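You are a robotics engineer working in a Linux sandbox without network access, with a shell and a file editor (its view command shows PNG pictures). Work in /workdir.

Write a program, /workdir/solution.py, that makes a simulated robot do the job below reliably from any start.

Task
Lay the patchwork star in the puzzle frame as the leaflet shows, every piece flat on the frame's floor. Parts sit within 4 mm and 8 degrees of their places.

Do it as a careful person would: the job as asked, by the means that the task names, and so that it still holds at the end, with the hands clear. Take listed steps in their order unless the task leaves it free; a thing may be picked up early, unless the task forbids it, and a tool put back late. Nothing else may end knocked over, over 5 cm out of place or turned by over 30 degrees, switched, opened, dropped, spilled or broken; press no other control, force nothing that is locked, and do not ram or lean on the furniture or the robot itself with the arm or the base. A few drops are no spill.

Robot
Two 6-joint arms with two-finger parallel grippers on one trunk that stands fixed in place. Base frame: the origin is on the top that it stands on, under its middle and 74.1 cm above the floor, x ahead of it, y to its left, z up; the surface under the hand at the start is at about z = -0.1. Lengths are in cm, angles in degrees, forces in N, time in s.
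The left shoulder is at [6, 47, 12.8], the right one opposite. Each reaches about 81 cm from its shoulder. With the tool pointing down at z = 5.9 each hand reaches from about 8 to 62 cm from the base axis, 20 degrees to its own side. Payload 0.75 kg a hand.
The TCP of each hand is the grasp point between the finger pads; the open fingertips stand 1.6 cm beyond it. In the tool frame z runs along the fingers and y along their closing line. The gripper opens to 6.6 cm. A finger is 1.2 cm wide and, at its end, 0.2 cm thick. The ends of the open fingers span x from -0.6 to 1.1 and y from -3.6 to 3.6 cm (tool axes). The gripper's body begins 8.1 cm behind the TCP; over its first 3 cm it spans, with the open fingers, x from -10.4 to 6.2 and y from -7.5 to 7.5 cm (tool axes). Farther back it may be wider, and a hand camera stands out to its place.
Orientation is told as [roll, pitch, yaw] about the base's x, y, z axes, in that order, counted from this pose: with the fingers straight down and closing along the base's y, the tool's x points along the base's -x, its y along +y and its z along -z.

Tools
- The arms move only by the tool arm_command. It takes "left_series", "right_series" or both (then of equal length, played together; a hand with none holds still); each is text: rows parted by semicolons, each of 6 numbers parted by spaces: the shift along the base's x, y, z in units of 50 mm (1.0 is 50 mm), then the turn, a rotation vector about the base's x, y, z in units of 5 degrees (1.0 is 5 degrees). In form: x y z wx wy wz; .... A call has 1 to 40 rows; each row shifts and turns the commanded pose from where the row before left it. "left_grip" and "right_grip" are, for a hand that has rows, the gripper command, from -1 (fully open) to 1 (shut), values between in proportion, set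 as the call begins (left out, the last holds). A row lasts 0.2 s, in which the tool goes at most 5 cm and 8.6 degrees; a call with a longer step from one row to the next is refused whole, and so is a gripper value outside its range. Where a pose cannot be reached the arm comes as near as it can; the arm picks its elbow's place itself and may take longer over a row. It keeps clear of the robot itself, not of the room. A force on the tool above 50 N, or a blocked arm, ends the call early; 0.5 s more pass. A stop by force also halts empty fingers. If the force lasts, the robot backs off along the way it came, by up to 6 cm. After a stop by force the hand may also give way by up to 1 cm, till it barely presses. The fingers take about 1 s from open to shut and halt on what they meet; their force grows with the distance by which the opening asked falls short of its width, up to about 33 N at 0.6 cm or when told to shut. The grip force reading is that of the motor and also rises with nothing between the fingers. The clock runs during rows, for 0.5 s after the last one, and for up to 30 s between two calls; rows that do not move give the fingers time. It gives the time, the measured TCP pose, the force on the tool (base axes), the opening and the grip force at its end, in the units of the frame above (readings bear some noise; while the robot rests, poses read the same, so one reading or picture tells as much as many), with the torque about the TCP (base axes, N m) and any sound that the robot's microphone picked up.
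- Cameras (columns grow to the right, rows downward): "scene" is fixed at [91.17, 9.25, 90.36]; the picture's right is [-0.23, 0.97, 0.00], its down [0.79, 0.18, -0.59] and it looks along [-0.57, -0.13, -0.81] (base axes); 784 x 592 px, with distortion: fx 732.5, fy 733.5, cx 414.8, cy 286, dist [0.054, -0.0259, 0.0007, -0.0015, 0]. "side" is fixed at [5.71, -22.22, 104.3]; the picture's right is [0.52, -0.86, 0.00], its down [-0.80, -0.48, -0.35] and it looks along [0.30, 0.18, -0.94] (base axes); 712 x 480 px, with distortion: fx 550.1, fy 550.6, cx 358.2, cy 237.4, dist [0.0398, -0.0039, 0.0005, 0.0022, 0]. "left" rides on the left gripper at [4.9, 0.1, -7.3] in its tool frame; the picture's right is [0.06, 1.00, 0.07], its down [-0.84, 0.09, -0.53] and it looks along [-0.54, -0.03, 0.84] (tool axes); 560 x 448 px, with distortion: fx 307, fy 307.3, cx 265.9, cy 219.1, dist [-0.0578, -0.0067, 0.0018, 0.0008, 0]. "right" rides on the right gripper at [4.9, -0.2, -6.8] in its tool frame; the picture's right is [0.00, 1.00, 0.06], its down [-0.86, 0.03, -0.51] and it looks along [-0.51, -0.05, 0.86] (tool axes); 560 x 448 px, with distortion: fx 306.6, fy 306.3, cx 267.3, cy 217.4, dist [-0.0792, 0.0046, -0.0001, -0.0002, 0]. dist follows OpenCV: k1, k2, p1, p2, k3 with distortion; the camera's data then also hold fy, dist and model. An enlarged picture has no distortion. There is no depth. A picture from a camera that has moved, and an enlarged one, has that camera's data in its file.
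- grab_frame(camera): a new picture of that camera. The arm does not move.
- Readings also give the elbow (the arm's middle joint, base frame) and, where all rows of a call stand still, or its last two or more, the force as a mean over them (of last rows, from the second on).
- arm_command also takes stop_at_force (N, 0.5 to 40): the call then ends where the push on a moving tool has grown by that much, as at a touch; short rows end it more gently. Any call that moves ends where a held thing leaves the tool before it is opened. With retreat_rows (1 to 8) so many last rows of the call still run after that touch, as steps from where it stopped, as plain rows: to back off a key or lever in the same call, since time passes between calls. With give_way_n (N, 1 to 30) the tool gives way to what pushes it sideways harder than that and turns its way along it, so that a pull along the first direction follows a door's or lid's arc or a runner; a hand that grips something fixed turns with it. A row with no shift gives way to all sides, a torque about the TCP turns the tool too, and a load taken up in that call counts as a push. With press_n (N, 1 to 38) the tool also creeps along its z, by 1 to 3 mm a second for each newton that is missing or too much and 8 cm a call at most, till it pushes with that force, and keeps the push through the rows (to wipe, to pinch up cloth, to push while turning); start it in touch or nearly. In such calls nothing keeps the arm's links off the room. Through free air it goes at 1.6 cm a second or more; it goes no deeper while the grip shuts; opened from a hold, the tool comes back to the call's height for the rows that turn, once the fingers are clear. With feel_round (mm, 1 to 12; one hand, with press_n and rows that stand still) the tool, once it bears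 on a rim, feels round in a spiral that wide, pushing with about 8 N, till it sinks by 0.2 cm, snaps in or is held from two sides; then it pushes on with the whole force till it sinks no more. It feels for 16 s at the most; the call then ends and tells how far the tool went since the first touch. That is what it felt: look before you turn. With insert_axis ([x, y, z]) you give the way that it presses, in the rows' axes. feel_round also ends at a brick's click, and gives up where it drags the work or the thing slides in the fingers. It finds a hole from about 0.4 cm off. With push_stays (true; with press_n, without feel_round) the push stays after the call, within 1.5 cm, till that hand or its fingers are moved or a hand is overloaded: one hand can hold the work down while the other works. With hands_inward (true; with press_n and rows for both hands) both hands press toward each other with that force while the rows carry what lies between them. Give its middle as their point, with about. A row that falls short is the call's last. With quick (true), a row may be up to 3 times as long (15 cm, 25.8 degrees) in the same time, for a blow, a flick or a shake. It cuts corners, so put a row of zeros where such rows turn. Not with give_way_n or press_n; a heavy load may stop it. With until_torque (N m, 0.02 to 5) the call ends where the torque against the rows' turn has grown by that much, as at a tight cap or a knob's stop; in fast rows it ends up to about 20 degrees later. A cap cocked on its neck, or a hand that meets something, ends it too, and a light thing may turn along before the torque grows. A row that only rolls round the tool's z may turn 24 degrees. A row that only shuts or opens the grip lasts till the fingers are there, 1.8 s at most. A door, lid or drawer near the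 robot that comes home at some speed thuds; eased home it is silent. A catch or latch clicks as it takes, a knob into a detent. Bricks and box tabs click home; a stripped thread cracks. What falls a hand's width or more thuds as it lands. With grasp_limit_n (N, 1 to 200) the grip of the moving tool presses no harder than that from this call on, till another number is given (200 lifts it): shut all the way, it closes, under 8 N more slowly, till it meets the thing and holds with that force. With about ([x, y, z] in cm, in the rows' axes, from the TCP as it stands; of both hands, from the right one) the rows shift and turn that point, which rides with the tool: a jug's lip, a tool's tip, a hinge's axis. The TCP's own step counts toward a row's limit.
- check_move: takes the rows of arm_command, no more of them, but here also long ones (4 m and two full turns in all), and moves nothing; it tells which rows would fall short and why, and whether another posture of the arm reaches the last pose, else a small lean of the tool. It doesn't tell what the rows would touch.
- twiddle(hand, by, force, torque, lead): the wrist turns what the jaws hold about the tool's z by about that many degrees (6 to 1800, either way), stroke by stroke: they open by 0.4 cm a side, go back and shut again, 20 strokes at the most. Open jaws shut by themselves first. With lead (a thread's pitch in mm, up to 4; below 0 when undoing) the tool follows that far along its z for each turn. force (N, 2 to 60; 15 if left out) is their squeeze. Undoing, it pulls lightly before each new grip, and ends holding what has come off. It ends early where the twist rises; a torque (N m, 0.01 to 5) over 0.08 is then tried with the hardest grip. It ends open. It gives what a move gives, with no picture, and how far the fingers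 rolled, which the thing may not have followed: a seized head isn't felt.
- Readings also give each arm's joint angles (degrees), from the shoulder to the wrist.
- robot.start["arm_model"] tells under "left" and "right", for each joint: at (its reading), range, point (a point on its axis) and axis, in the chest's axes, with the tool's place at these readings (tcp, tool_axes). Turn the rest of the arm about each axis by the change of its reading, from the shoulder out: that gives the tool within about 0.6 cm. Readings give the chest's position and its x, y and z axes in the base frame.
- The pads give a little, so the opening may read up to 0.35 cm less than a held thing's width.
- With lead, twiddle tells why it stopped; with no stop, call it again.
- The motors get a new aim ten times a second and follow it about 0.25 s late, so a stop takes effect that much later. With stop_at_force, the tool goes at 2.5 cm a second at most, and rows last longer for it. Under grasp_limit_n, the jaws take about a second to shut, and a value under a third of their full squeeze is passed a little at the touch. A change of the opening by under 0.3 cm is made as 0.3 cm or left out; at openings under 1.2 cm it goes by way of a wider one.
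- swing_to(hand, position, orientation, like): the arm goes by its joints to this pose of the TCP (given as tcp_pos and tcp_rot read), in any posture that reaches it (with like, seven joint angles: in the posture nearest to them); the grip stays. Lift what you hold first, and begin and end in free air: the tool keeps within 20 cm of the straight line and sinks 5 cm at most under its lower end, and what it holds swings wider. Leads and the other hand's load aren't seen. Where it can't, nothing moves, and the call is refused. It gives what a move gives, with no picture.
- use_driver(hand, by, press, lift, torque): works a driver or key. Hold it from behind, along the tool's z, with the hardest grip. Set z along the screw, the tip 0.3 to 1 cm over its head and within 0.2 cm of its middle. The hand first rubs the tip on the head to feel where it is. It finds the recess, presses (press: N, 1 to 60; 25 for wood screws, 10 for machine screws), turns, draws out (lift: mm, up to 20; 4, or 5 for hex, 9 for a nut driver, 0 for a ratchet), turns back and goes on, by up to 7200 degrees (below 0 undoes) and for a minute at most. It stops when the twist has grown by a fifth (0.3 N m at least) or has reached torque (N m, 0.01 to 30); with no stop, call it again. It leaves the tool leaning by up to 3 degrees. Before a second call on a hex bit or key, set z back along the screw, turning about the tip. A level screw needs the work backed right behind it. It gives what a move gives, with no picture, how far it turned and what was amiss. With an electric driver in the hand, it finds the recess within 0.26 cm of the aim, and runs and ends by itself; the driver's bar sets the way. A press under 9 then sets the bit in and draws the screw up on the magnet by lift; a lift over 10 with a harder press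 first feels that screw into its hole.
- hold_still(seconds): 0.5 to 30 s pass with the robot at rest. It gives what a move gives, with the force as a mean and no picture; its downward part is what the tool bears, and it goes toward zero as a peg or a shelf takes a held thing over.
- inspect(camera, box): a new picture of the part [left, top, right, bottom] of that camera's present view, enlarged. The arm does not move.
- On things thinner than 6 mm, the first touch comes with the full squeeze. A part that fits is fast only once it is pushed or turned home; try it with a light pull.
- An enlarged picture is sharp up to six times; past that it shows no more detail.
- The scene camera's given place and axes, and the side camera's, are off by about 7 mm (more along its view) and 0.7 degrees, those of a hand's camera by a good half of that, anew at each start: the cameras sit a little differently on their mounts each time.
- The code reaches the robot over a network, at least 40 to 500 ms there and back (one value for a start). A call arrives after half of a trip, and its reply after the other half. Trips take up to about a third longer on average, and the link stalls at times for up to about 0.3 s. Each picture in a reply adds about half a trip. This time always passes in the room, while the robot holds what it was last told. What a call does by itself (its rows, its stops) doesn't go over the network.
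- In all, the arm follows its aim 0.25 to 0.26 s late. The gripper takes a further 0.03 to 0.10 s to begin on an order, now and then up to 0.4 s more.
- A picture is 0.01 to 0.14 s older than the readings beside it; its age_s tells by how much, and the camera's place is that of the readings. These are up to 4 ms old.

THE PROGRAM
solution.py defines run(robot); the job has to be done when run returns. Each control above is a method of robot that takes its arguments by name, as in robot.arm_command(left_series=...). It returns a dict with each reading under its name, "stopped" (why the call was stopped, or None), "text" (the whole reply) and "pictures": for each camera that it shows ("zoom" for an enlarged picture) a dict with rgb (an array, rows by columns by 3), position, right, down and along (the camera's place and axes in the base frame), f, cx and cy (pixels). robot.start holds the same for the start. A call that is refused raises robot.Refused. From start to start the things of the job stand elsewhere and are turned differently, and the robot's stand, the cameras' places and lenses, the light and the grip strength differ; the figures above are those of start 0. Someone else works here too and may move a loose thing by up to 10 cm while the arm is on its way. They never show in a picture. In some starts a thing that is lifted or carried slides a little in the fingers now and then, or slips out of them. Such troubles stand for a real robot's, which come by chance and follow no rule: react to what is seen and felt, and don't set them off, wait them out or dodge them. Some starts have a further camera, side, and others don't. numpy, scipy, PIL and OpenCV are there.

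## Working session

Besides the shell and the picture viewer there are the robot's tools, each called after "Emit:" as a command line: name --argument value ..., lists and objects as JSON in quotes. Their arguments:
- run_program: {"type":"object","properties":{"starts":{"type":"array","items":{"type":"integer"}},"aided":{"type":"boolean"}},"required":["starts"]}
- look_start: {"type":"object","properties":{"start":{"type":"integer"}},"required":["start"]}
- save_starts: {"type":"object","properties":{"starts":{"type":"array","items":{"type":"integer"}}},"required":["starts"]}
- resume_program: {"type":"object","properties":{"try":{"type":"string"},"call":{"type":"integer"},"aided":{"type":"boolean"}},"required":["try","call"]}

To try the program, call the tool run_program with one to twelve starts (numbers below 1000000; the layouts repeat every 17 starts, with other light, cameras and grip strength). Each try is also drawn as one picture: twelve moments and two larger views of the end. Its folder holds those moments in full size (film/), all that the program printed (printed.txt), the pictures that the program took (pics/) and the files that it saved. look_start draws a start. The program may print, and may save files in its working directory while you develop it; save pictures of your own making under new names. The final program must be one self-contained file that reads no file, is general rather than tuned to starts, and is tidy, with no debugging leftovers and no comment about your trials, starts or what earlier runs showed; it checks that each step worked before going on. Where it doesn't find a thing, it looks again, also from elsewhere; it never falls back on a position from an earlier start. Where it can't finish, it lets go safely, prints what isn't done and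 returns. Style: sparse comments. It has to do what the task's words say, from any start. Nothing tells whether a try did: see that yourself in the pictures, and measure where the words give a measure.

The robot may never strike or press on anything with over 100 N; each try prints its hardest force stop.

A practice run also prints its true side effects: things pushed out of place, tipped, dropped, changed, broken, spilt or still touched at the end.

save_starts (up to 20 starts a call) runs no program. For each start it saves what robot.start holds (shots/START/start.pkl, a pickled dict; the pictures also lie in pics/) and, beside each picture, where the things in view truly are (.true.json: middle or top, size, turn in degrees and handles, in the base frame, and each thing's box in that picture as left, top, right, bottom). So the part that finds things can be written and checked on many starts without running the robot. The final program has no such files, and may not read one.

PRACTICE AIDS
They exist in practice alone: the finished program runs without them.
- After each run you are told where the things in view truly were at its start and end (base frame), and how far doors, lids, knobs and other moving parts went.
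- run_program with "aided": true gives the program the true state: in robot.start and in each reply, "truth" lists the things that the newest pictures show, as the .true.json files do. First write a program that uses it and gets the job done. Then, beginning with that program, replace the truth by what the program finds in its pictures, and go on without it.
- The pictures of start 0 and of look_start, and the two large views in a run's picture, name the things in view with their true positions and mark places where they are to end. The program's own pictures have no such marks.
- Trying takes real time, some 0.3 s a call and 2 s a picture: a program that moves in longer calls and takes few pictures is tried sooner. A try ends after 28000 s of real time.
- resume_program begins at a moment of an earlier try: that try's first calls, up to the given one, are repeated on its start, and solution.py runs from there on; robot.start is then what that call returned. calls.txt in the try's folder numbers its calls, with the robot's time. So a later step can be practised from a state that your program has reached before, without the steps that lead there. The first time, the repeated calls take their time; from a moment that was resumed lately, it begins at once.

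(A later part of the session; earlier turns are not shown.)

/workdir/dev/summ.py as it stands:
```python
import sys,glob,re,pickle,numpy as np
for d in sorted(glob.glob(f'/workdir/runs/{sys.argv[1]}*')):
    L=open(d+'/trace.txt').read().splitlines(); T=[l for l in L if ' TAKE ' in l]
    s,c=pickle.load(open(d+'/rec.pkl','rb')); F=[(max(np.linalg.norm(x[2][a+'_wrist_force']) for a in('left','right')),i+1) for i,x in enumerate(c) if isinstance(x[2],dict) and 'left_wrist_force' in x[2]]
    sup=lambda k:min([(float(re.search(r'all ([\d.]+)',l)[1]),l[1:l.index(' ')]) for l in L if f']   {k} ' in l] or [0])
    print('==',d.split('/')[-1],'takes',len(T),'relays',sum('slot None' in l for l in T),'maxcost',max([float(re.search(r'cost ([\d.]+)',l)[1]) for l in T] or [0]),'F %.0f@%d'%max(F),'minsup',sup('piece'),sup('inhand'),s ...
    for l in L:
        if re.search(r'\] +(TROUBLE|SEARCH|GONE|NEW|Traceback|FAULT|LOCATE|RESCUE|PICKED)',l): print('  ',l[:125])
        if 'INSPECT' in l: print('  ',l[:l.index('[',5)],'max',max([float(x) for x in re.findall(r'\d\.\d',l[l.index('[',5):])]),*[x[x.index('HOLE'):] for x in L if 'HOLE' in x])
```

View /workdir/runs/030_start74/film.png

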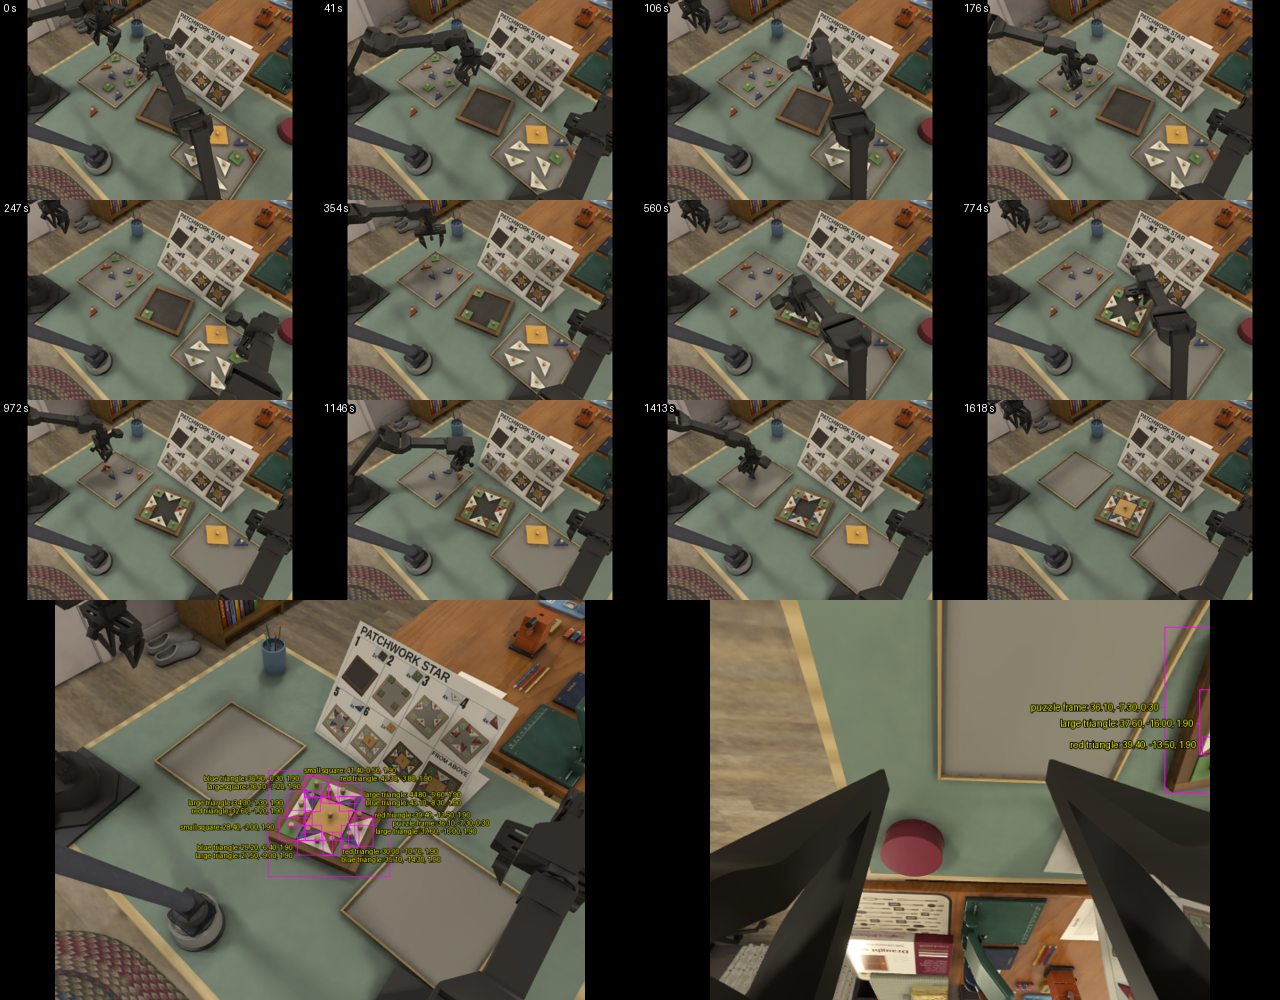

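Emit:
run_program --starts '[1003,1004,1005,1006,1007,1010,1015,1016,1017,1018,1019,1014]' --aided true

```text
start 1003: the program ran to its end; ended at 1794 s after 855 calls; force stops 0; side effects: none; picture: runs/031_start1003/film.png
truly, at the start (base frame, cm): puzzle frame middle [35.3, 1.4, 1.0], turned -97.0 degrees; large square middle [45.9, -27.1, 1.7], turned 55.0 degrees; red triangle middle [40.6, 36.1, 1.7], turned -97.0 degrees; red triangle middle [39.1, 30.1, 1.7], turned 160.0 degrees; red triangle middle [50.4, 20.6, 1.7], turned -95.0 degrees; red triangle middle [41.1, -40.2, 1.7], turned -83.0 degrees; blue triangle middle [30.4, 21.7, 1.7], turned 140.0 degrees; blue triangle middle [30.3, 37.2, 1.7], turned -35.0 degrees; blue triangle middle [47.7, 28.2, 1.7], turned -120.0 degrees; blue triangle middle [49.8, -35.1, 1.7], turned -115.0 degrees; large triangle middle [29.6, -21.4, 1.7], turned 141.0 degrees; large triangle middle [14.2, -23.8, 1.2], turned -40.0 degrees; large triangle middle [34.6, -24.4, 1.7], turned 76.0 degrees; large triangle middle [34.2, -37.1, 1.7], turned 175.0 degrees; small square middle [14.3, 24.9, 1.2], turned 13.0 degrees; small square middle [42.1, 20.6, 1.7], turned -152.0 degrees
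truly, at the end (base frame, cm): puzzle frame middle [35.2, 1.6, 1.0], turned -99.0 degrees; large square middle [35.0, 1.5, 2.5], turned 81.0 degrees; red triangle middle [33.9, 8.1, 2.5], turned -9.0 degrees; red triangle middle [28.6, 0.4, 2.5], turned 82.0 degrees; red triangle middle [41.7, 2.7, 2.5], turned -99.0 degrees; red triangle middle [36.3, -5.0, 2.5], turned 172.0 degrees; blue triangle middle [29.2, 4.6, 2.5], turned 171.0 degrees; blue triangle middle [38.3, 7.5, 2.5], turned 81.0 degrees; blue triangle middle [32.1, -4.3, 2.5], turned -99.0 degrees; blue triangle middle [41.0, -1.5, 2.5], turned -9.0 degrees; large triangle middle [26.9, 2.8, 2.5], turned 126.0 degrees; large triangle middle [36.2, 9.9, 2.5], turned 36.0 degrees; large triangle middle [43.4, 0.2, 2.5], turned -54.0 degrees; large triangle middle [33.9, -6.7, 2.5], turned -144.0 degrees; small square middle [28.0, -3.7, 2.5], turned -9.0 degrees; small square middle [42.3, 6.8, 2.5], turned 171.0 degrees
The star is laid.
truth max [3.2  1.21 0.   1.  ]

start 1004: the program ran to its end; ended at 2032 s after 1032 calls; force stops 0; side effects: none; picture: runs/031_start1004/film.png
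truly, at the start (base frame, cm): puzzle frame middle [41.1, 4.3, 0.4], turned 107.0 degrees; large square middle [47.8, -20.0, 1.2], turned 6.0 degrees; red triangle middle [27.5, 25.2, 1.2], turned 170.0 degrees; red triangle middle [35.0, 36.1, 1.2], turned 71.0 degrees; red triangle middle [45.6, 26.0, 1.2], turned 171.0 degrees; red triangle middle [48.9, -33.7, 1.2], turned 78.0 degrees; blue triangle middle [21.6, 41.1, 1.2], turned 31.0 degrees; blue triangle middle [35.7, 43.1, 1.2], turned -92.0 degrees; blue triangle middle [42.3, 35.3, 1.2], turned -123.0 degrees; blue triangle middle [34.0, 29.0, 1.2], turned 43.0 degrees; large triangle middle [30.9, -18.5, 1.2], turned -58.0 degrees; large triangle middle [29.4, -34.3, 1.2], turned 160.0 degrees; large triangle middle [36.5, -20.8, 1.2], turned -38.0 degrees; large triangle middle [35.9, -33.1, 1.2], turned 152.0 degrees; small square middle [26.0, 33.1, 1.2], turned -179.0 degrees; small square middle [43.0, -34.8, 1.2], turned 167.0 degrees
truly, at the end (base frame, cm): puzzle frame middle [40.7, 3.7, 0.4], turned 107.0 degrees; large square middle [40.8, 3.6, 2.0], turned 17.0 degrees; red triangle middle [35.1, -0.3, 2.0], turned 107.0 degrees; red triangle middle [36.7, 9.2, 2.0], turned 17.0 degrees; red triangle middle [46.2, 7.6, 2.0], turned -73.0 degrees; red triangle middle [44.6, -1.9, 2.0], turned -163.0 degrees; blue triangle middle [40.9, 10.5, 2.0], turned 106.0 degrees; blue triangle middle [47.4, 3.6, 2.0], turned 17.0 degrees; blue triangle middle [33.9, 3.9, 2.0], turned -163.0 degrees; blue triangle middle [40.4, -3.2, 2.0], turned -74.0 degrees; large triangle middle [43.2, -4.5, 2.0], turned -118.0 degrees; large triangle middle [32.5, 1.2, 2.0], turned 152.0 degrees; large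 triangle middle [38.1, 11.8, 2.0], turned 62.0 degrees; large triangle middle [48.8, 6.2, 2.0], turned -28.0 degrees; small square middle [32.7, 8.0, 2.0], turned -163.0 degrees; small square middle [36.4, -4.3, 2.0], turned -163.0 degrees
The star is laid.
truth max [2.34 0.9  0.   1.  ]

start 1005: the program ran to its end; ended at 1542 s after 799 calls; force stops 0; side effects: none; picture: runs/031_start1005/film.png
truly, at the start (base frame, cm): puzzle frame middle [32.8, -2.3, 0.8], turned -85.0 degrees; large square middle [44.2, -30.2, 1.6], turned 94.0 degrees; red triangle middle [26.3, 20.1, 1.6], turned -95.0 degrees; red triangle middle [44.5, 28.8, 1.6], turned -171.0 degrees; red triangle middle [46.7, 18.8, 1.6], turned -171.0 degrees; red triangle middle [47.8, -45.3, 1.6], turned 99.0 degrees; blue triangle middle [27.8, 35.8, 1.6], turned -16.0 degrees; blue triangle middle [33.8, 36.7, 1.6], turned -171.0 degrees; blue triangle middle [35.9, 25.5, 1.6], turned 135.0 degrees; blue triangle middle [47.8, -38.7, 1.6], turned -78.0 degrees; large triangle middle [26.7, -31.4, 1.6], turned 122.0 degrees; large triangle middle [25.2, -41.8, 1.6], turned 143.0 degrees; large triangle middle [37.1, -28.7, 1.6], turned -47.0 degrees; large triangle middle [36.1, -42.6, 1.6], turned -40.0 degrees; small square middle [26.3, 27.5, 1.6], turned -40.0 degrees; small square middle [38.5, 17.1, 1.6], turned 27.0 degrees
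truly, at the end (base frame, cm): puzzle frame middle [32.6, -1.5, 0.8], turned -85.0 degrees; large square middle [32.6, -1.6, 2.7], turned 95.0 degrees; red triangle middle [29.5, 5.7, 2.7], turned 5.0 degrees; red triangle middle [25.6, -4.3, 2.7], turned 95.0 degrees; red triangle middle [39.7, 1.7, 2.7], turned -85.0 degrees; red triangle middle [35.7, -8.6, 2.7], turned -175.0 degrees; blue triangle middle [30.7, -9.0, 2.7], turned -85.0 degrees; blue triangle middle [25.1, 0.5, 2.7], turned -175.0 degrees; blue triangle middle [34.5, 6.1, 2.7], turned 94.0 degrees; blue triangle middle [40.2, -3.2, 2.7], turned 3.0 degrees; large triangle middle [31.7, 8.2, 2.7], turned 50.0 degrees; large triangle middle [22.9, -2.1, 2.7], turned 140.0 degrees; large triangle middle [33.5, -11.2, 2.7], turned -130.0 degrees; large triangle middle [42.3, -0.4, 2.7], turned -40.0 degrees; small square middle [24.7, 5.2, 2.7], turned 5.0 degrees; small square middle [39.3, 6.5, 2.7], turned 5.0 degrees
The star is laid.
truth max [2.75 0.85 0.   2.  ]

start 1006: the program ran to its end; ended at 1512 s after 831 calls; force stops 0; side effects: none; picture: runs/031_start1006/film.png
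truly, at the start (base frame, cm): puzzle frame middle [26.4, 1.2, 0.3], turned -151.0 degrees; large square middle [41.6, -21.0, 1.1], turned 91.0 degrees; blue triangle middle [44.3, 19.7, 1.1], turned -85.0 degrees; blue triangle middle [36.4, 37.2, 1.1], turned 91.0 degrees; blue triangle middle [44.9, 27.1, 1.1], turned 116.0 degrees; blue triangle middle [44.0, -31.4, 1.1], turned -126.0 degrees; red triangle middle [28.9, 40.2, 1.1], turned 159.0 degrees; red triangle middle [28.9, 25.3, 1.1], turned 76.0 degrees; red triangle middle [38.0, 31.8, 1.1], turned 0.0 degrees; red triangle middle [42.4, -37.2, 1.1], turned 86.0 degrees; large triangle middle [22.4, -25.2, 1.1], turned 164.0 degrees; large triangle middle [12.0, -32.1, 0.6], turned 132.0 degrees; large triangle middle [29.9, -21.9, 1.1], turned 127.0 degrees; large triangle middle [32.5, -36.9, 1.1], turned -76.0 degrees; small square middle [28.4, 31.8, 1.1], turned -165.0 degrees; small square middle [35.7, 24.6, 1.1], turned 68.0 degrees
truly, at the end (base frame, cm): puzzle frame middle [25.9, 1.7, 0.3], turned -151.0 degrees; large square middle [26.0, 1.8, 1.9], turned 118.0 degrees; blue triangle middle [30.6, 6.6, 1.9], turned -60.0 degrees; blue triangle middle [20.9, 6.3, 1.9], turned 30.0 degrees; blue triangle middle [21.4, -3.3, 1.9], turned 119.0 degrees; blue triangle middle [30.8, -2.9, 1.9], turned -152.0 degrees; red triangle middle [19.3, 0.6, 1.9], turned -151.0 degrees; red triangle middle [24.8, 8.4, 1.9], turned 119.0 degrees; red triangle middle [32.6, 2.9, 1.9], turned 29.0 degrees; red triangle middle [27.1, -4.9, 1.9], turned -61.0 degrees; large triangle middle [18.6, -2.4, 1.9], turned 164.0 degrees; large triangle middle [33.4, 5.7, 1.9], turned -16.0 degrees; large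 triangle middle [21.8, 9.1, 1.9], turned 74.0 degrees; large triangle middle [29.9, -5.7, 1.9], turned -106.0 degrees; small square middle [17.3, 4.2, 1.9], turned -151.0 degrees; small square middle [28.4, 10.4, 1.9], turned 29.0 degrees
The star is laid.
truth max [2.35 0.23 0.   1.  ]

start 1007: the program ran to its end; ended at 2012 s after 1013 calls; force stops 0; side effects: none; picture: runs/031_start1007/film.png
truly, at the start (base frame, cm): puzzle frame middle [35.9, 0.0, 0.7], turned -86.0 degrees; large square middle [43.6, -23.1, 1.5], turned 81.0 degrees; red triangle middle [23.4, 34.7, 1.5], turned -57.0 degrees; red triangle middle [47.7, -34.6, 1.5], turned -76.0 degrees; red triangle middle [43.2, 19.3, 1.5], turned -131.0 degrees; red triangle middle [48.8, -37.2, 1.5], turned 110.0 degrees; blue triangle middle [28.5, 20.1, 1.5], turned 4.0 degrees; blue triangle middle [33.7, 39.2, 1.5], turned 11.0 degrees; blue triangle middle [34.0, 31.8, 1.5], turned 44.0 degrees; blue triangle middle [42.0, 31.3, 1.5], turned 41.0 degrees; large triangle middle [13.3, -21.1, 1.0], turned 144.0 degrees; large triangle middle [26.2, -40.3, 1.5], turned 144.0 degrees; large triangle middle [36.3, -25.9, 1.5], turned -43.0 degrees; large triangle middle [34.0, -40.2, 1.5], turned -170.0 degrees; small square middle [10.2, 12.9, 1.0], turned -70.0 degrees; small square middle [32.4, 22.8, 1.5], turned 59.0 degrees
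truly, at the end (base frame, cm): puzzle frame middle [35.7, 0.5, 0.7], turned -86.0 degrees; large square middle [35.7, 0.6, 2.3], turned 94.0 degrees; red triangle middle [32.9, 7.1, 2.3], turned 4.0 degrees; red triangle middle [38.4, -5.9, 2.3], turned -176.0 degrees; red triangle middle [42.1, 3.3, 2.3], turned -86.0 degrees; red triangle middle [29.2, -2.1, 2.3], turned 93.0 degrees; blue triangle middle [34.0, -6.3, 2.3], turned -87.0 degrees; blue triangle middle [42.5, -1.3, 2.3], turned 4.0 degrees; blue triangle middle [28.9, 2.3, 2.3], turned -176.0 degrees; blue triangle middle [37.5, 7.4, 2.3], turned 93.0 degrees; large triangle middle [35.0, 9.4, 2.3], turned 49.0 degrees; large triangle middle [26.8, 0.0, 2.3], turned 139.0 degrees; large triangle middle [44.5, 1.3, 2.3], turned -41.0 degrees; large triangle middle [36.4, -8.2, 2.3], turned -131.0 degrees; small square middle [29.5, -6.6, 2.3], turned -86.0 degrees; small square middle [28.6, 6.7, 2.3], turned 94.0 degrees
The star is laid.
truth max [2.33 0.   0.   1.  ]

start 1010: the program ran to its end; ended at 1640 s after 884 calls; force stops 0; side effects: none; picture: runs/031_start1010/film.png
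truly, at the start (base frame, cm): puzzle frame middle [25.9, 6.8, 0.5], turned 8.0 degrees; large square middle [43.8, -24.5, 1.2], turned 66.0 degrees; red triangle middle [39.8, 28.3, 1.2], turned 25.0 degrees; red triangle middle [39.4, 35.7, 1.2], turned 177.0 degrees; red triangle middle [33.0, 45.8, 1.2], turned 45.0 degrees; red triangle middle [36.4, -38.3, 1.2], turned 67.0 degrees; blue triangle middle [26.5, 44.3, 1.2], turned 100.0 degrees; blue triangle middle [25.1, 29.3, 1.2], turned -177.0 degrees; blue triangle middle [31.7, -34.7, 1.2], turned -176.0 degrees; blue triangle middle [32.6, 36.3, 1.2], turned 117.0 degrees; large triangle middle [27.2, -16.4, 1.2], turned -28.0 degrees; large triangle middle [20.1, -26.8, 1.2], turned 143.0 degrees; large triangle middle [32.0, -20.0, 1.2], turned 114.0 degrees; large triangle middle [26.2, -29.4, 1.2], turned 113.0 degrees; small square middle [27.2, 36.0, 1.2], turned -96.0 degrees; small square middle [33.0, 30.2, 1.2], turned 22.0 degrees
truly, at the end (base frame, cm): puzzle frame middle [25.7, 6.5, 0.5], turned 10.0 degrees; large square middle [25.8, 6.5, 2.1], turned 100.0 degrees; red triangle middle [31.8, 9.9, 2.1], turned -80.0 degrees; red triangle middle [29.0, 0.4, 2.1], turned -170.0 degrees; red triangle middle [22.3, 12.6, 2.1], turned 10.0 degrees; red triangle middle [19.6, 3.1, 2.1], turned 100.0 degrees; blue triangle middle [26.8, 13.4, 2.1], turned 99.0 degrees; blue triangle middle [18.7, 7.6, 2.1], turned -171.0 degrees; blue triangle middle [24.5, -0.3, 2.1], turned -80.0 degrees; blue triangle middle [32.6, 5.5, 2.1], turned 9.0 degrees; large triangle middle [34.3, 8.1, 2.1], turned -35.0 degrees; large triangle middle [17.1, 5.0, 2.1], turned 145.0 degrees; large triangle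 middle [27.2, -2.1, 2.1], turned -125.0 degrees; large triangle middle [24.1, 15.1, 2.1], turned 55.0 degrees; small square middle [18.1, 11.9, 2.1], turned -80.0 degrees; small square middle [31.0, 14.1, 2.1], turned 10.0 degrees
The star is laid.
truth max [2.33 0.61 0.   1.  ]

start 1015: the program ran to its end; ended at 2225 s after 1083 calls; force stops 0; side effects: none; picture: runs/031_start1015/film.png
truly, at the start (base frame, cm): puzzle frame middle [41.5, -9.2, 0.1], turned -106.0 degrees; large square middle [47.0, -34.2, 0.9], turned 25.0 degrees; red triangle middle [27.7, 32.7, 0.9], turned 127.0 degrees; red triangle middle [40.8, 29.6, 0.9], turned -116.0 degrees; red triangle middle [48.3, 13.5, 0.9], turned -137.0 degrees; red triangle middle [51.0, -49.4, 0.9], turned -67.0 degrees; blue triangle middle [29.8, 13.9, 0.9], turned 46.0 degrees; blue triangle middle [37.3, 23.6, 0.9], turned 168.0 degrees; blue triangle middle [47.5, 21.6, 0.9], turned -161.0 degrees; blue triangle middle [51.5, -41.0, 0.9], turned -82.0 degrees; large triangle middle [14.5, -23.1, 0.4], turned 136.0 degrees; large triangle middle [29.8, -47.8, 0.9], turned 111.0 degrees; large triangle middle [37.2, -34.3, 0.9], turned -154.0 degrees; large triangle middle [36.0, -46.5, 0.9], turned 161.0 degrees; small square middle [29.0, 21.5, 0.9], turned 9.0 degrees; small square middle [36.7, 13.5, 0.9], turned 75.0 degrees
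truly, at the end (base frame, cm): puzzle frame middle [41.2, -8.8, 0.1], turned -106.0 degrees; large square middle [41.3, -8.8, 1.7], turned -16.0 degrees; red triangle middle [34.4, -9.1, 1.7], turned 73.0 degrees; red triangle middle [47.9, -8.4, 1.7], turned -107.0 degrees; red triangle middle [41.0, -2.0, 1.7], turned -15.0 degrees; red triangle middle [41.3, -15.5, 1.7], turned 164.0 degrees; blue triangle middle [46.7, -12.5, 1.7], turned -16.0 degrees; blue triangle middle [35.6, -4.9, 1.7], turned 165.0 degrees; blue triangle middle [45.0, -3.3, 1.7], turned 74.0 degrees; blue triangle middle [37.3, -14.3, 1.7], turned -105.0 degrees; large triangle middle [33.0, -6.5, 1.7], turned 119.0 degrees; large triangle middle [43.6, -0.7, 1.7], turned 29.0 degrees; large triangle middle [38.7, -16.9, 1.7], turned -151.0 degrees; large triangle middle [49.3, -11.1, 1.7], turned -61.0 degrees; small square middle [33.3, -13.1, 1.7], turned -16.0 degrees; small square middle [36.8, -0.9, 1.7], turned 74.0 degrees
The star is laid.
truth max [2.15 0.24 0.   1.  ]

start 1016: the program ran to its end; ended at 1869 s after 822 calls; force stops 0; side effects: none; picture: runs/031_start1016/film.png
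truly, at the start (base frame, cm): puzzle frame middle [38.0, 0.9, 0.5], turned -85.0 degrees; large square middle [40.2, -19.9, 1.3], turned 90.0 degrees; red triangle middle [25.9, 38.1, 1.3], turned -105.0 degrees; red triangle middle [33.3, 33.8, 1.3], turned 38.0 degrees; red triangle middle [32.2, 37.9, 1.3], turned 99.0 degrees; red triangle middle [44.5, -37.6, 1.3], turned -71.0 degrees; blue triangle middle [12.1, 21.0, 0.8], turned -35.0 degrees; blue triangle middle [46.1, 22.8, 1.3], turned -54.0 degrees; blue triangle middle [40.9, 30.1, 1.3], turned 39.0 degrees; blue triangle middle [44.2, -29.8, 1.3], turned -103.0 degrees; large triangle middle [9.2, -19.4, 0.8], turned 122.0 degrees; large triangle middle [20.7, -35.5, 1.3], turned 120.0 degrees; large triangle middle [29.2, -22.3, 1.3], turned 146.0 degrees; large triangle middle [33.4, -35.8, 1.3], turned -56.0 degrees; small square middle [22.6, 31.0, 1.3], turned 27.0 degrees; small square middle [36.6, 20.7, 1.3], turned -35.0 degrees
truly, at the end (base frame, cm): puzzle frame middle [37.7, 1.5, 0.5], turned -86.0 degrees; large square middle [37.7, 1.6, 2.2], turned 95.0 degrees; red triangle middle [44.2, 4.4, 2.2], turned -86.0 degrees; red triangle middle [34.8, 8.0, 2.2], turned 6.0 degrees; red triangle middle [31.1, -1.3, 2.2], turned 95.0 degrees; red triangle middle [40.5, -5.0, 2.2], turned -176.0 degrees; blue triangle middle [30.8, 3.3, 2.2], turned -175.0 degrees; blue triangle middle [44.5, 0.0, 2.2], turned 4.0 degrees; blue triangle middle [39.3, 8.4, 2.2], turned 94.0 degrees; blue triangle middle [35.9, -5.4, 2.2], turned -87.0 degrees; large triangle middle [28.8, 0.9, 2.2], turned 139.0 degrees; large triangle middle [37.0, 10.4, 2.2], turned 49.0 degrees; large triangle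 middle [46.5, 2.4, 2.2], turned -41.0 degrees; large triangle middle [38.4, -7.3, 2.2], turned -131.0 degrees; small square middle [30.4, 7.7, 2.2], turned 4.0 degrees; small square middle [31.5, -5.7, 2.2], turned 4.0 degrees
The star is laid.
truth max [2.87 0.66 0.   2.  ]

start 1017: the program ran to its end; ended at 1632 s after 798 calls; force stops 0; side effects: none; picture: runs/031_start1017/film.png
truly, at the start (base frame, cm): puzzle frame middle [39.2, 1.5, 0.7], turned -174.0 degrees; large square middle [46.1, -20.4, 1.6], turned 96.0 degrees; red triangle middle [24.1, 35.9, 1.6], turned -88.0 degrees; red triangle middle [35.5, 31.0, 1.6], turned -88.0 degrees; red triangle middle [27.2, 20.5, 1.6], turned 3.0 degrees; red triangle middle [47.7, -35.2, 1.6], turned 95.0 degrees; blue triangle middle [44.4, 21.9, 1.6], turned 96.0 degrees; blue triangle middle [31.9, 37.3, 1.6], turned 81.0 degrees; blue triangle middle [41.2, 28.6, 1.6], turned 121.0 degrees; blue triangle middle [48.5, -30.4, 1.6], turned -164.0 degrees; large triangle middle [14.9, -31.9, 1.0], turned 175.0 degrees; large triangle middle [26.7, -32.9, 1.6], turned 163.0 degrees; large triangle middle [31.4, -24.6, 1.6], turned -166.0 degrees; large triangle middle [33.4, -34.8, 1.6], turned 107.0 degrees; small square middle [24.1, 27.8, 1.6], turned 19.0 degrees; small square middle [36.5, 19.9, 1.6], turned 179.0 degrees
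truly, at the end (base frame, cm): puzzle frame middle [38.9, 1.6, 0.7], turned -176.0 degrees; large square middle [38.8, 1.6, 2.5], turned 95.0 degrees; red triangle middle [36.0, 8.3, 2.5], turned 4.0 degrees; red triangle middle [45.6, 4.5, 2.5], turned -85.0 degrees; red triangle middle [32.1, -1.3, 2.5], turned 95.0 degrees; red triangle middle [41.6, -5.2, 2.5], turned -175.0 degrees; blue triangle middle [40.7, 8.7, 2.5], turned 95.0 degrees; blue triangle middle [46.0, -0.3, 2.5], turned 4.0 degrees; blue triangle middle [31.7, 3.5, 2.5], turned -176.0 degrees; blue triangle middle [37.0, -5.5, 2.5], turned -86.0 degrees; large triangle middle [38.0, 10.8, 2.5], turned 49.0 degrees; large triangle middle [29.7, 0.8, 2.5], turned 139.0 degrees; large triangle middle [39.4, -7.6, 2.5], turned -131.0 degrees; large triangle middle [48.1, 2.4, 2.5], turned -41.0 degrees; small square middle [31.4, 8.0, 2.5], turned 4.0 degrees; small square middle [32.5, -5.9, 2.5], turned -176.0 degrees
The star is laid.
truth max [2.73 1.4  0.   1.  ]

start 1018: the program ran to its end; ended at 1661 s after 916 calls; force stops 0; side effects: none; picture: runs/031_start1018/film.png
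truly, at the start (base frame, cm): puzzle frame middle [36.2, -11.5, 0.9], turned 7.0 degrees; large square middle [45.2, -32.4, 1.7], turned 92.0 degrees; red triangle middle [35.9, 22.7, 1.7], turned -88.0 degrees; red triangle middle [47.2, 21.2, 1.7], turned 173.0 degrees; red triangle middle [44.0, 13.8, 1.7], turned 132.0 degrees; red triangle middle [46.5, -49.4, 1.7], turned 126.0 degrees; blue triangle middle [27.3, 13.9, 1.7], turned 109.0 degrees; blue triangle middle [35.5, 30.0, 1.7], turned 146.0 degrees; blue triangle middle [26.3, 30.4, 1.7], turned -21.0 degrees; blue triangle middle [48.9, -41.6, 1.7], turned -88.0 degrees; large triangle middle [28.7, -36.0, 1.7], turned -35.0 degrees; large triangle middle [30.3, -47.8, 1.7], turned -62.0 degrees; large triangle middle [32.2, -34.4, 1.7], turned 137.0 degrees; large triangle middle [36.3, -47.8, 1.7], turned -34.0 degrees; small square middle [27.7, 21.4, 1.7], turned 92.0 degrees; small square middle [37.9, 14.0, 1.7], turned 153.0 degrees
truly, at the end (base frame, cm): puzzle frame middle [35.9, -11.3, 0.9], turned 7.0 degrees; large square middle [35.8, -11.4, 2.7], turned 97.0 degrees; red triangle middle [29.1, -14.6, 2.7], turned 97.0 degrees; red triangle middle [42.5, -8.0, 2.7], turned -83.0 degrees; red triangle middle [32.5, -4.6, 2.7], turned 7.0 degrees; red triangle middle [39.0, -18.1, 2.7], turned -173.0 degrees; blue triangle middle [43.2, -13.0, 2.7], turned 7.0 degrees; blue triangle middle [28.5, -9.8, 2.7], turned -173.0 degrees; blue triangle middle [37.3, -4.0, 2.7], turned 95.0 degrees; blue triangle middle [34.2, -18.7, 2.7], turned -84.0 degrees; large triangle middle [34.5, -2.0, 2.7], turned 52.0 degrees; large triangle middle [36.9, -20.7, 2.7], turned -128.0 degrees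; large triangle middle [26.5, -12.6, 2.7], turned 142.0 degrees; large triangle middle [45.3, -10.3, 2.7], turned -38.0 degrees; small square middle [28.0, -5.2, 2.7], turned 97.0 degrees; small square middle [42.1, -3.4, 2.7], turned -173.0 degrees
The star is laid.
truth max [2.63 0.46 0.   2.  ]

start 1019: the program ran to its end; ended at 2137 s after 1146 calls; force stops 0; side effects: none; picture: runs/031_start1019/film.png
truly, at the start (base frame, cm): puzzle frame middle [37.1, -4.1, 1.0], turned 17.0 degrees; large square middle [40.5, -32.6, 1.8], turned -121.0 degrees; red triangle middle [27.5, 35.7, 1.8], turned -47.0 degrees; red triangle middle [37.0, 24.1, 1.8], turned -163.0 degrees; red triangle middle [42.9, 16.4, 1.8], turned -88.0 degrees; red triangle middle [36.4, 18.9, 1.8], turned -17.0 degrees; blue triangle middle [28.5, 18.6, 1.8], turned 26.0 degrees; blue triangle middle [37.0, 31.0, 1.8], turned -175.0 degrees; blue triangle middle [44.0, 26.0, 1.8], turned -60.0 degrees; blue triangle middle [44.0, -43.2, 1.8], turned -145.0 degrees; large triangle middle [21.1, -35.4, 1.8], turned 108.0 degrees; large triangle middle [25.2, -48.7, 1.8], turned 1.0 degrees; large triangle middle [29.9, -31.3, 1.8], turned 66.0 degrees; large triangle middle [30.0, -47.2, 1.8], turned 144.0 degrees; small square middle [12.3, 16.4, 1.3], turned 60.0 degrees; small square middle [37.5, -45.6, 1.8], turned 32.0 degrees
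truly, at the end (base frame, cm): puzzle frame middle [35.7, -2.8, 1.0], turned 17.0 degrees; large square middle [35.6, -2.8, 2.6], turned -163.0 degrees; red triangle middle [39.5, -8.3, 2.6], turned -163.0 degrees; red triangle middle [30.2, -6.8, 2.6], turned 107.0 degrees; red triangle middle [41.2, 1.1, 2.6], turned -73.0 degrees; red triangle middle [31.7, 2.7, 2.6], turned 17.0 degrees; blue triangle middle [36.0, 3.9, 2.6], turned 107.0 degrees; blue triangle middle [28.9, -2.7, 2.6], turned -163.0 degrees; blue triangle middle [42.5, -3.1, 2.6], turned 17.0 degrees; blue triangle middle [35.4, -9.6, 2.6], turned -73.0 degrees; large triangle middle [27.6, -5.4, 2.6], turned 152.0 degrees; large triangle middle [33.1, 5.3, 2.6], turned 62.0 degrees; large triangle middle [43.8, -0.3, 2.6], turned -28.0 degrees; large triangle middle [38.1, -10.9, 2.6], turned -118.0 degrees; small square middle [27.7, 1.5, 2.6], turned 17.0 degrees; small square middle [31.4, -10.8, 2.6], turned 17.0 degrees
The star is laid.
truth max [1.65 0.26 0.   0.  ]

start 1014: the program ran to its end; ended at 1836 s after 922 calls; force stops 0; side effects: none; picture: runs/031_start1014/film.png
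truly, at the start (base frame, cm): puzzle frame middle [36.0, 1.9, 0.7], turned -175.0 degrees; large square middle [46.0, -27.2, 1.5], turned -125.0 degrees; red triangle middle [42.9, 22.4, 1.5], turned -102.0 degrees; red triangle middle [43.9, 30.2, 1.5], turned 148.0 degrees; red triangle middle [30.4, 38.5, 1.5], turned -67.0 degrees; red triangle middle [45.7, -44.2, 1.5], turned 81.0 degrees; blue triangle middle [29.1, 21.3, 1.5], turned -7.0 degrees; blue triangle middle [22.3, 39.0, 1.5], turned 62.0 degrees; blue triangle middle [34.7, 29.3, 1.5], turned 8.0 degrees; blue triangle middle [46.1, -37.6, 1.5], turned -118.0 degrees; large triangle middle [20.8, -26.2, 1.0], turned -31.0 degrees; large triangle middle [27.3, -40.5, 1.5], turned -35.0 degrees; large triangle middle [33.6, -29.6, 1.5], turned -141.0 degrees; large triangle middle [35.9, -38.9, 1.5], turned -79.0 degrees; small square middle [23.1, 29.8, 1.5], turned -179.0 degrees; small square middle [35.2, 22.7, 1.5], turned 69.0 degrees
truly, at the end (base frame, cm): puzzle frame middle [36.9, 1.7, 0.7], turned -176.0 degrees; large square middle [36.9, 1.6, 2.4], turned -85.0 degrees; red triangle middle [43.3, 4.3, 2.4], turned -85.0 degrees; red triangle middle [30.4, -1.0, 2.4], turned 94.0 degrees; red triangle middle [34.0, 8.1, 2.4], turned 4.0 degrees; red triangle middle [39.7, -4.8, 2.4], turned -175.0 degrees; blue triangle middle [30.1, 3.4, 2.4], turned -175.0 degrees; blue triangle middle [38.5, 8.5, 2.4], turned 94.0 degrees; blue triangle middle [43.7, -0.1, 2.4], turned 5.0 degrees; blue triangle middle [35.0, -5.1, 2.4], turned -86.0 degrees; large triangle middle [36.0, 10.5, 2.4], turned 49.0 degrees; large triangle middle [45.6, 2.4, 2.4], turned -40.0 degrees; large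 triangle middle [28.1, 1.0, 2.4], turned 139.0 degrees; large triangle middle [37.3, -7.1, 2.4], turned -131.0 degrees; small square middle [29.7, 7.8, 2.4], turned -176.0 degrees; small square middle [30.7, -5.3, 2.4], turned 94.0 degrees
The star is laid.
truth max [2.94 1.   0.   1.  ]
```

```bash
cd /workdir && python dev/summ.py 031 | cut -c1-140 | grep -v "LOCATE\|INSPECT True" | head -70
```

```text
== 031_start1003 takes 23 relays 0 maxcost 1.92 F 8@323 minsup (0.98, '138') (0.93, '311') (0.95, '150') first red pieces 17 [855 1793s] rea
== 031_start1004 takes 27 relays 3 maxcost 2.76 F 9@941 minsup (0.75, '455') (0.78, '699') (0.0, '399') first red pieces 17 [1032 2031s] rea
   [392 758s] TROUBLE the fingers missed the knob
== 031_start1005 takes 20 relays 0 maxcost 1.6 F 8@343 minsup (0.83, '241') (0.78, '605') (0.91, '364') first red pieces 17 [799 1542s] real
   [784 1486s] INSPECT False  max 2.6 HOLE 1.3
== 031_start1006 takes 21 relays 0 maxcost 0.82 F 7@159 minsup (0.93, '453') (0.9, '787') (0.76, '312') first blue pieces 17 [831 1512s] rea
   [601 1072s] TROUBLE the piece is not where it was
== 031_start1007 takes 26 relays 0 maxcost 1.72 F 8@261 minsup (0.87, '283') (0.89, '442') (0.9, '455') first red pieces 17 [1013 2011s] rea
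   [143 326s] TROUBLE the piece is not where it was
   [187 427s]   GONE green (42.67 -37.62 1.11 y50 t0.2)
   [187 427s]   NEW green (41.34 -34.84 1.00 y49 t0.1)
== 031_start1010 takes 25 relays 0 maxcost 2.15 F 8@868 minsup (0.87, '214') (0.89, '814') (0.96, '77') first red pieces 17 [884 1640s] real
   [325 629s]   NEW white (27.52 -19.40 0.54 y-27 t0.1)
   [325 629s]   GONE white (26.63 -17.01 0.89 y-27 t0.2)
== 031_start1014 takes 26 relays 0 maxcost 2.2 F 8@567 minsup (0.76, '663') (0.76, '791') (0.9, '271') first red pieces 17 [922 1836s] real 
   [242 508s] TROUBLE the piece is not where it was
   [250 536s]   GONE white (25.48 -40.70 0.88 y-35 t0.0)
   [250 536s]   NEW white (33.79 -42.78 0.98 y-36 t0.0)
== 031_start1015 takes 30 relays 6 maxcost 3.35 F 12@1023 minsup (0.97, '1010') (0.85, '1018') (0.9, '177') first red pieces 17 [1083 2225s]
   [895 1818s] TROUBLE no piece shows clearly enough to be taken
== 031_start1016 takes 21 relays 1 maxcost 2.5 F 11@344 minsup (0.96, '107') (0.84, '785') (0.94, '790') first red pieces 17 [822 1868s] rea
== 031_start1017 takes 19 relays 1 maxcost 3.12 F 11@249 minsup (0.76, '511') (0.78, '553') (0.0, '258') first red pieces 17 [798 1632s] rea
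   [250 535s] TROUBLE the fingers did not get round the knob
== 031_start1018 takes 24 relays 4 maxcost 2.64 F 11@480 minsup (0.93, '466') (0.9, '473') (0.91, '740') first red pieces 17 [916 1660s] rea
   [67 182s] TROUBLE the piece is not where it was
   [111 275s]   GONE green (41.61 -47.99 1.30 y10 t0.1)
   [111 275s]   NEW green (39.71 -42.39 1.21 y14 t0.1)
== 031_start1019 takes 34 relays 1 maxcost 2.52 F 8@771 minsup (0.75, '558') (0.89, '1114') (0.85, '336') first red pieces 17 [1146 2137s] r
   [340 618s]   GONE white (43.52 -2.33 2.48 y-28 t0.4)
   [340 618s] SEARCH white [43.52 -2.33  2.48]
   [342 621s]   NEW white (43.37 -2.43 2.32 y-28 t0.0)
   [567 1068s] TROUBLE the piece is not where it was
   [1031 1888s] TROUBLE the piece is not where it was
```

```bash
cd /workdir; ls; wc -l src/*.py solution.py; cat dev/build.sh; ls runs | tail -15
```

```text
dev
pics
runs
shots
solution.py
src
src_v1
src_v2
src_v3
src_v4
src_v5
src_v6
start0
tmp
   195 src/a_geo.py
   236 src/b_vis.py
   257 src/c_find.py
   309 src/d_arm.py
   251 src/e_scene.py
   201 src/f_plan.py
   408 src/g_job.py
  1965 solution.py
  3822 total
#!/bin/bash
# build.sh [final] | build.sh dev "extra python"
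cd /workdir
cat src/*.py > solution.py
if [ "$1" != final ]; then
python - "$2" <<'PY'
import sys
t=open('/workdir/dev/trace_tail.py').read().replace("exec(open('/workdir/dev/hooks.py').read())",open('/workdir/dev/hooks.py').read())
open('/workdir/solution.py','a').write(t+sys.argv[1]+'\n')
PY
fi
python -c "import solution" && wc -l solution.py; rm -rf __pycache__
030_start76
030_start77
030_start78
031_start1003
031_start1004
031_start1005
031_start1006
031_start1007
031_start1010
031_start1014
031_start1015
031_start1016
031_start1017
031_start1018
031_start1019
```

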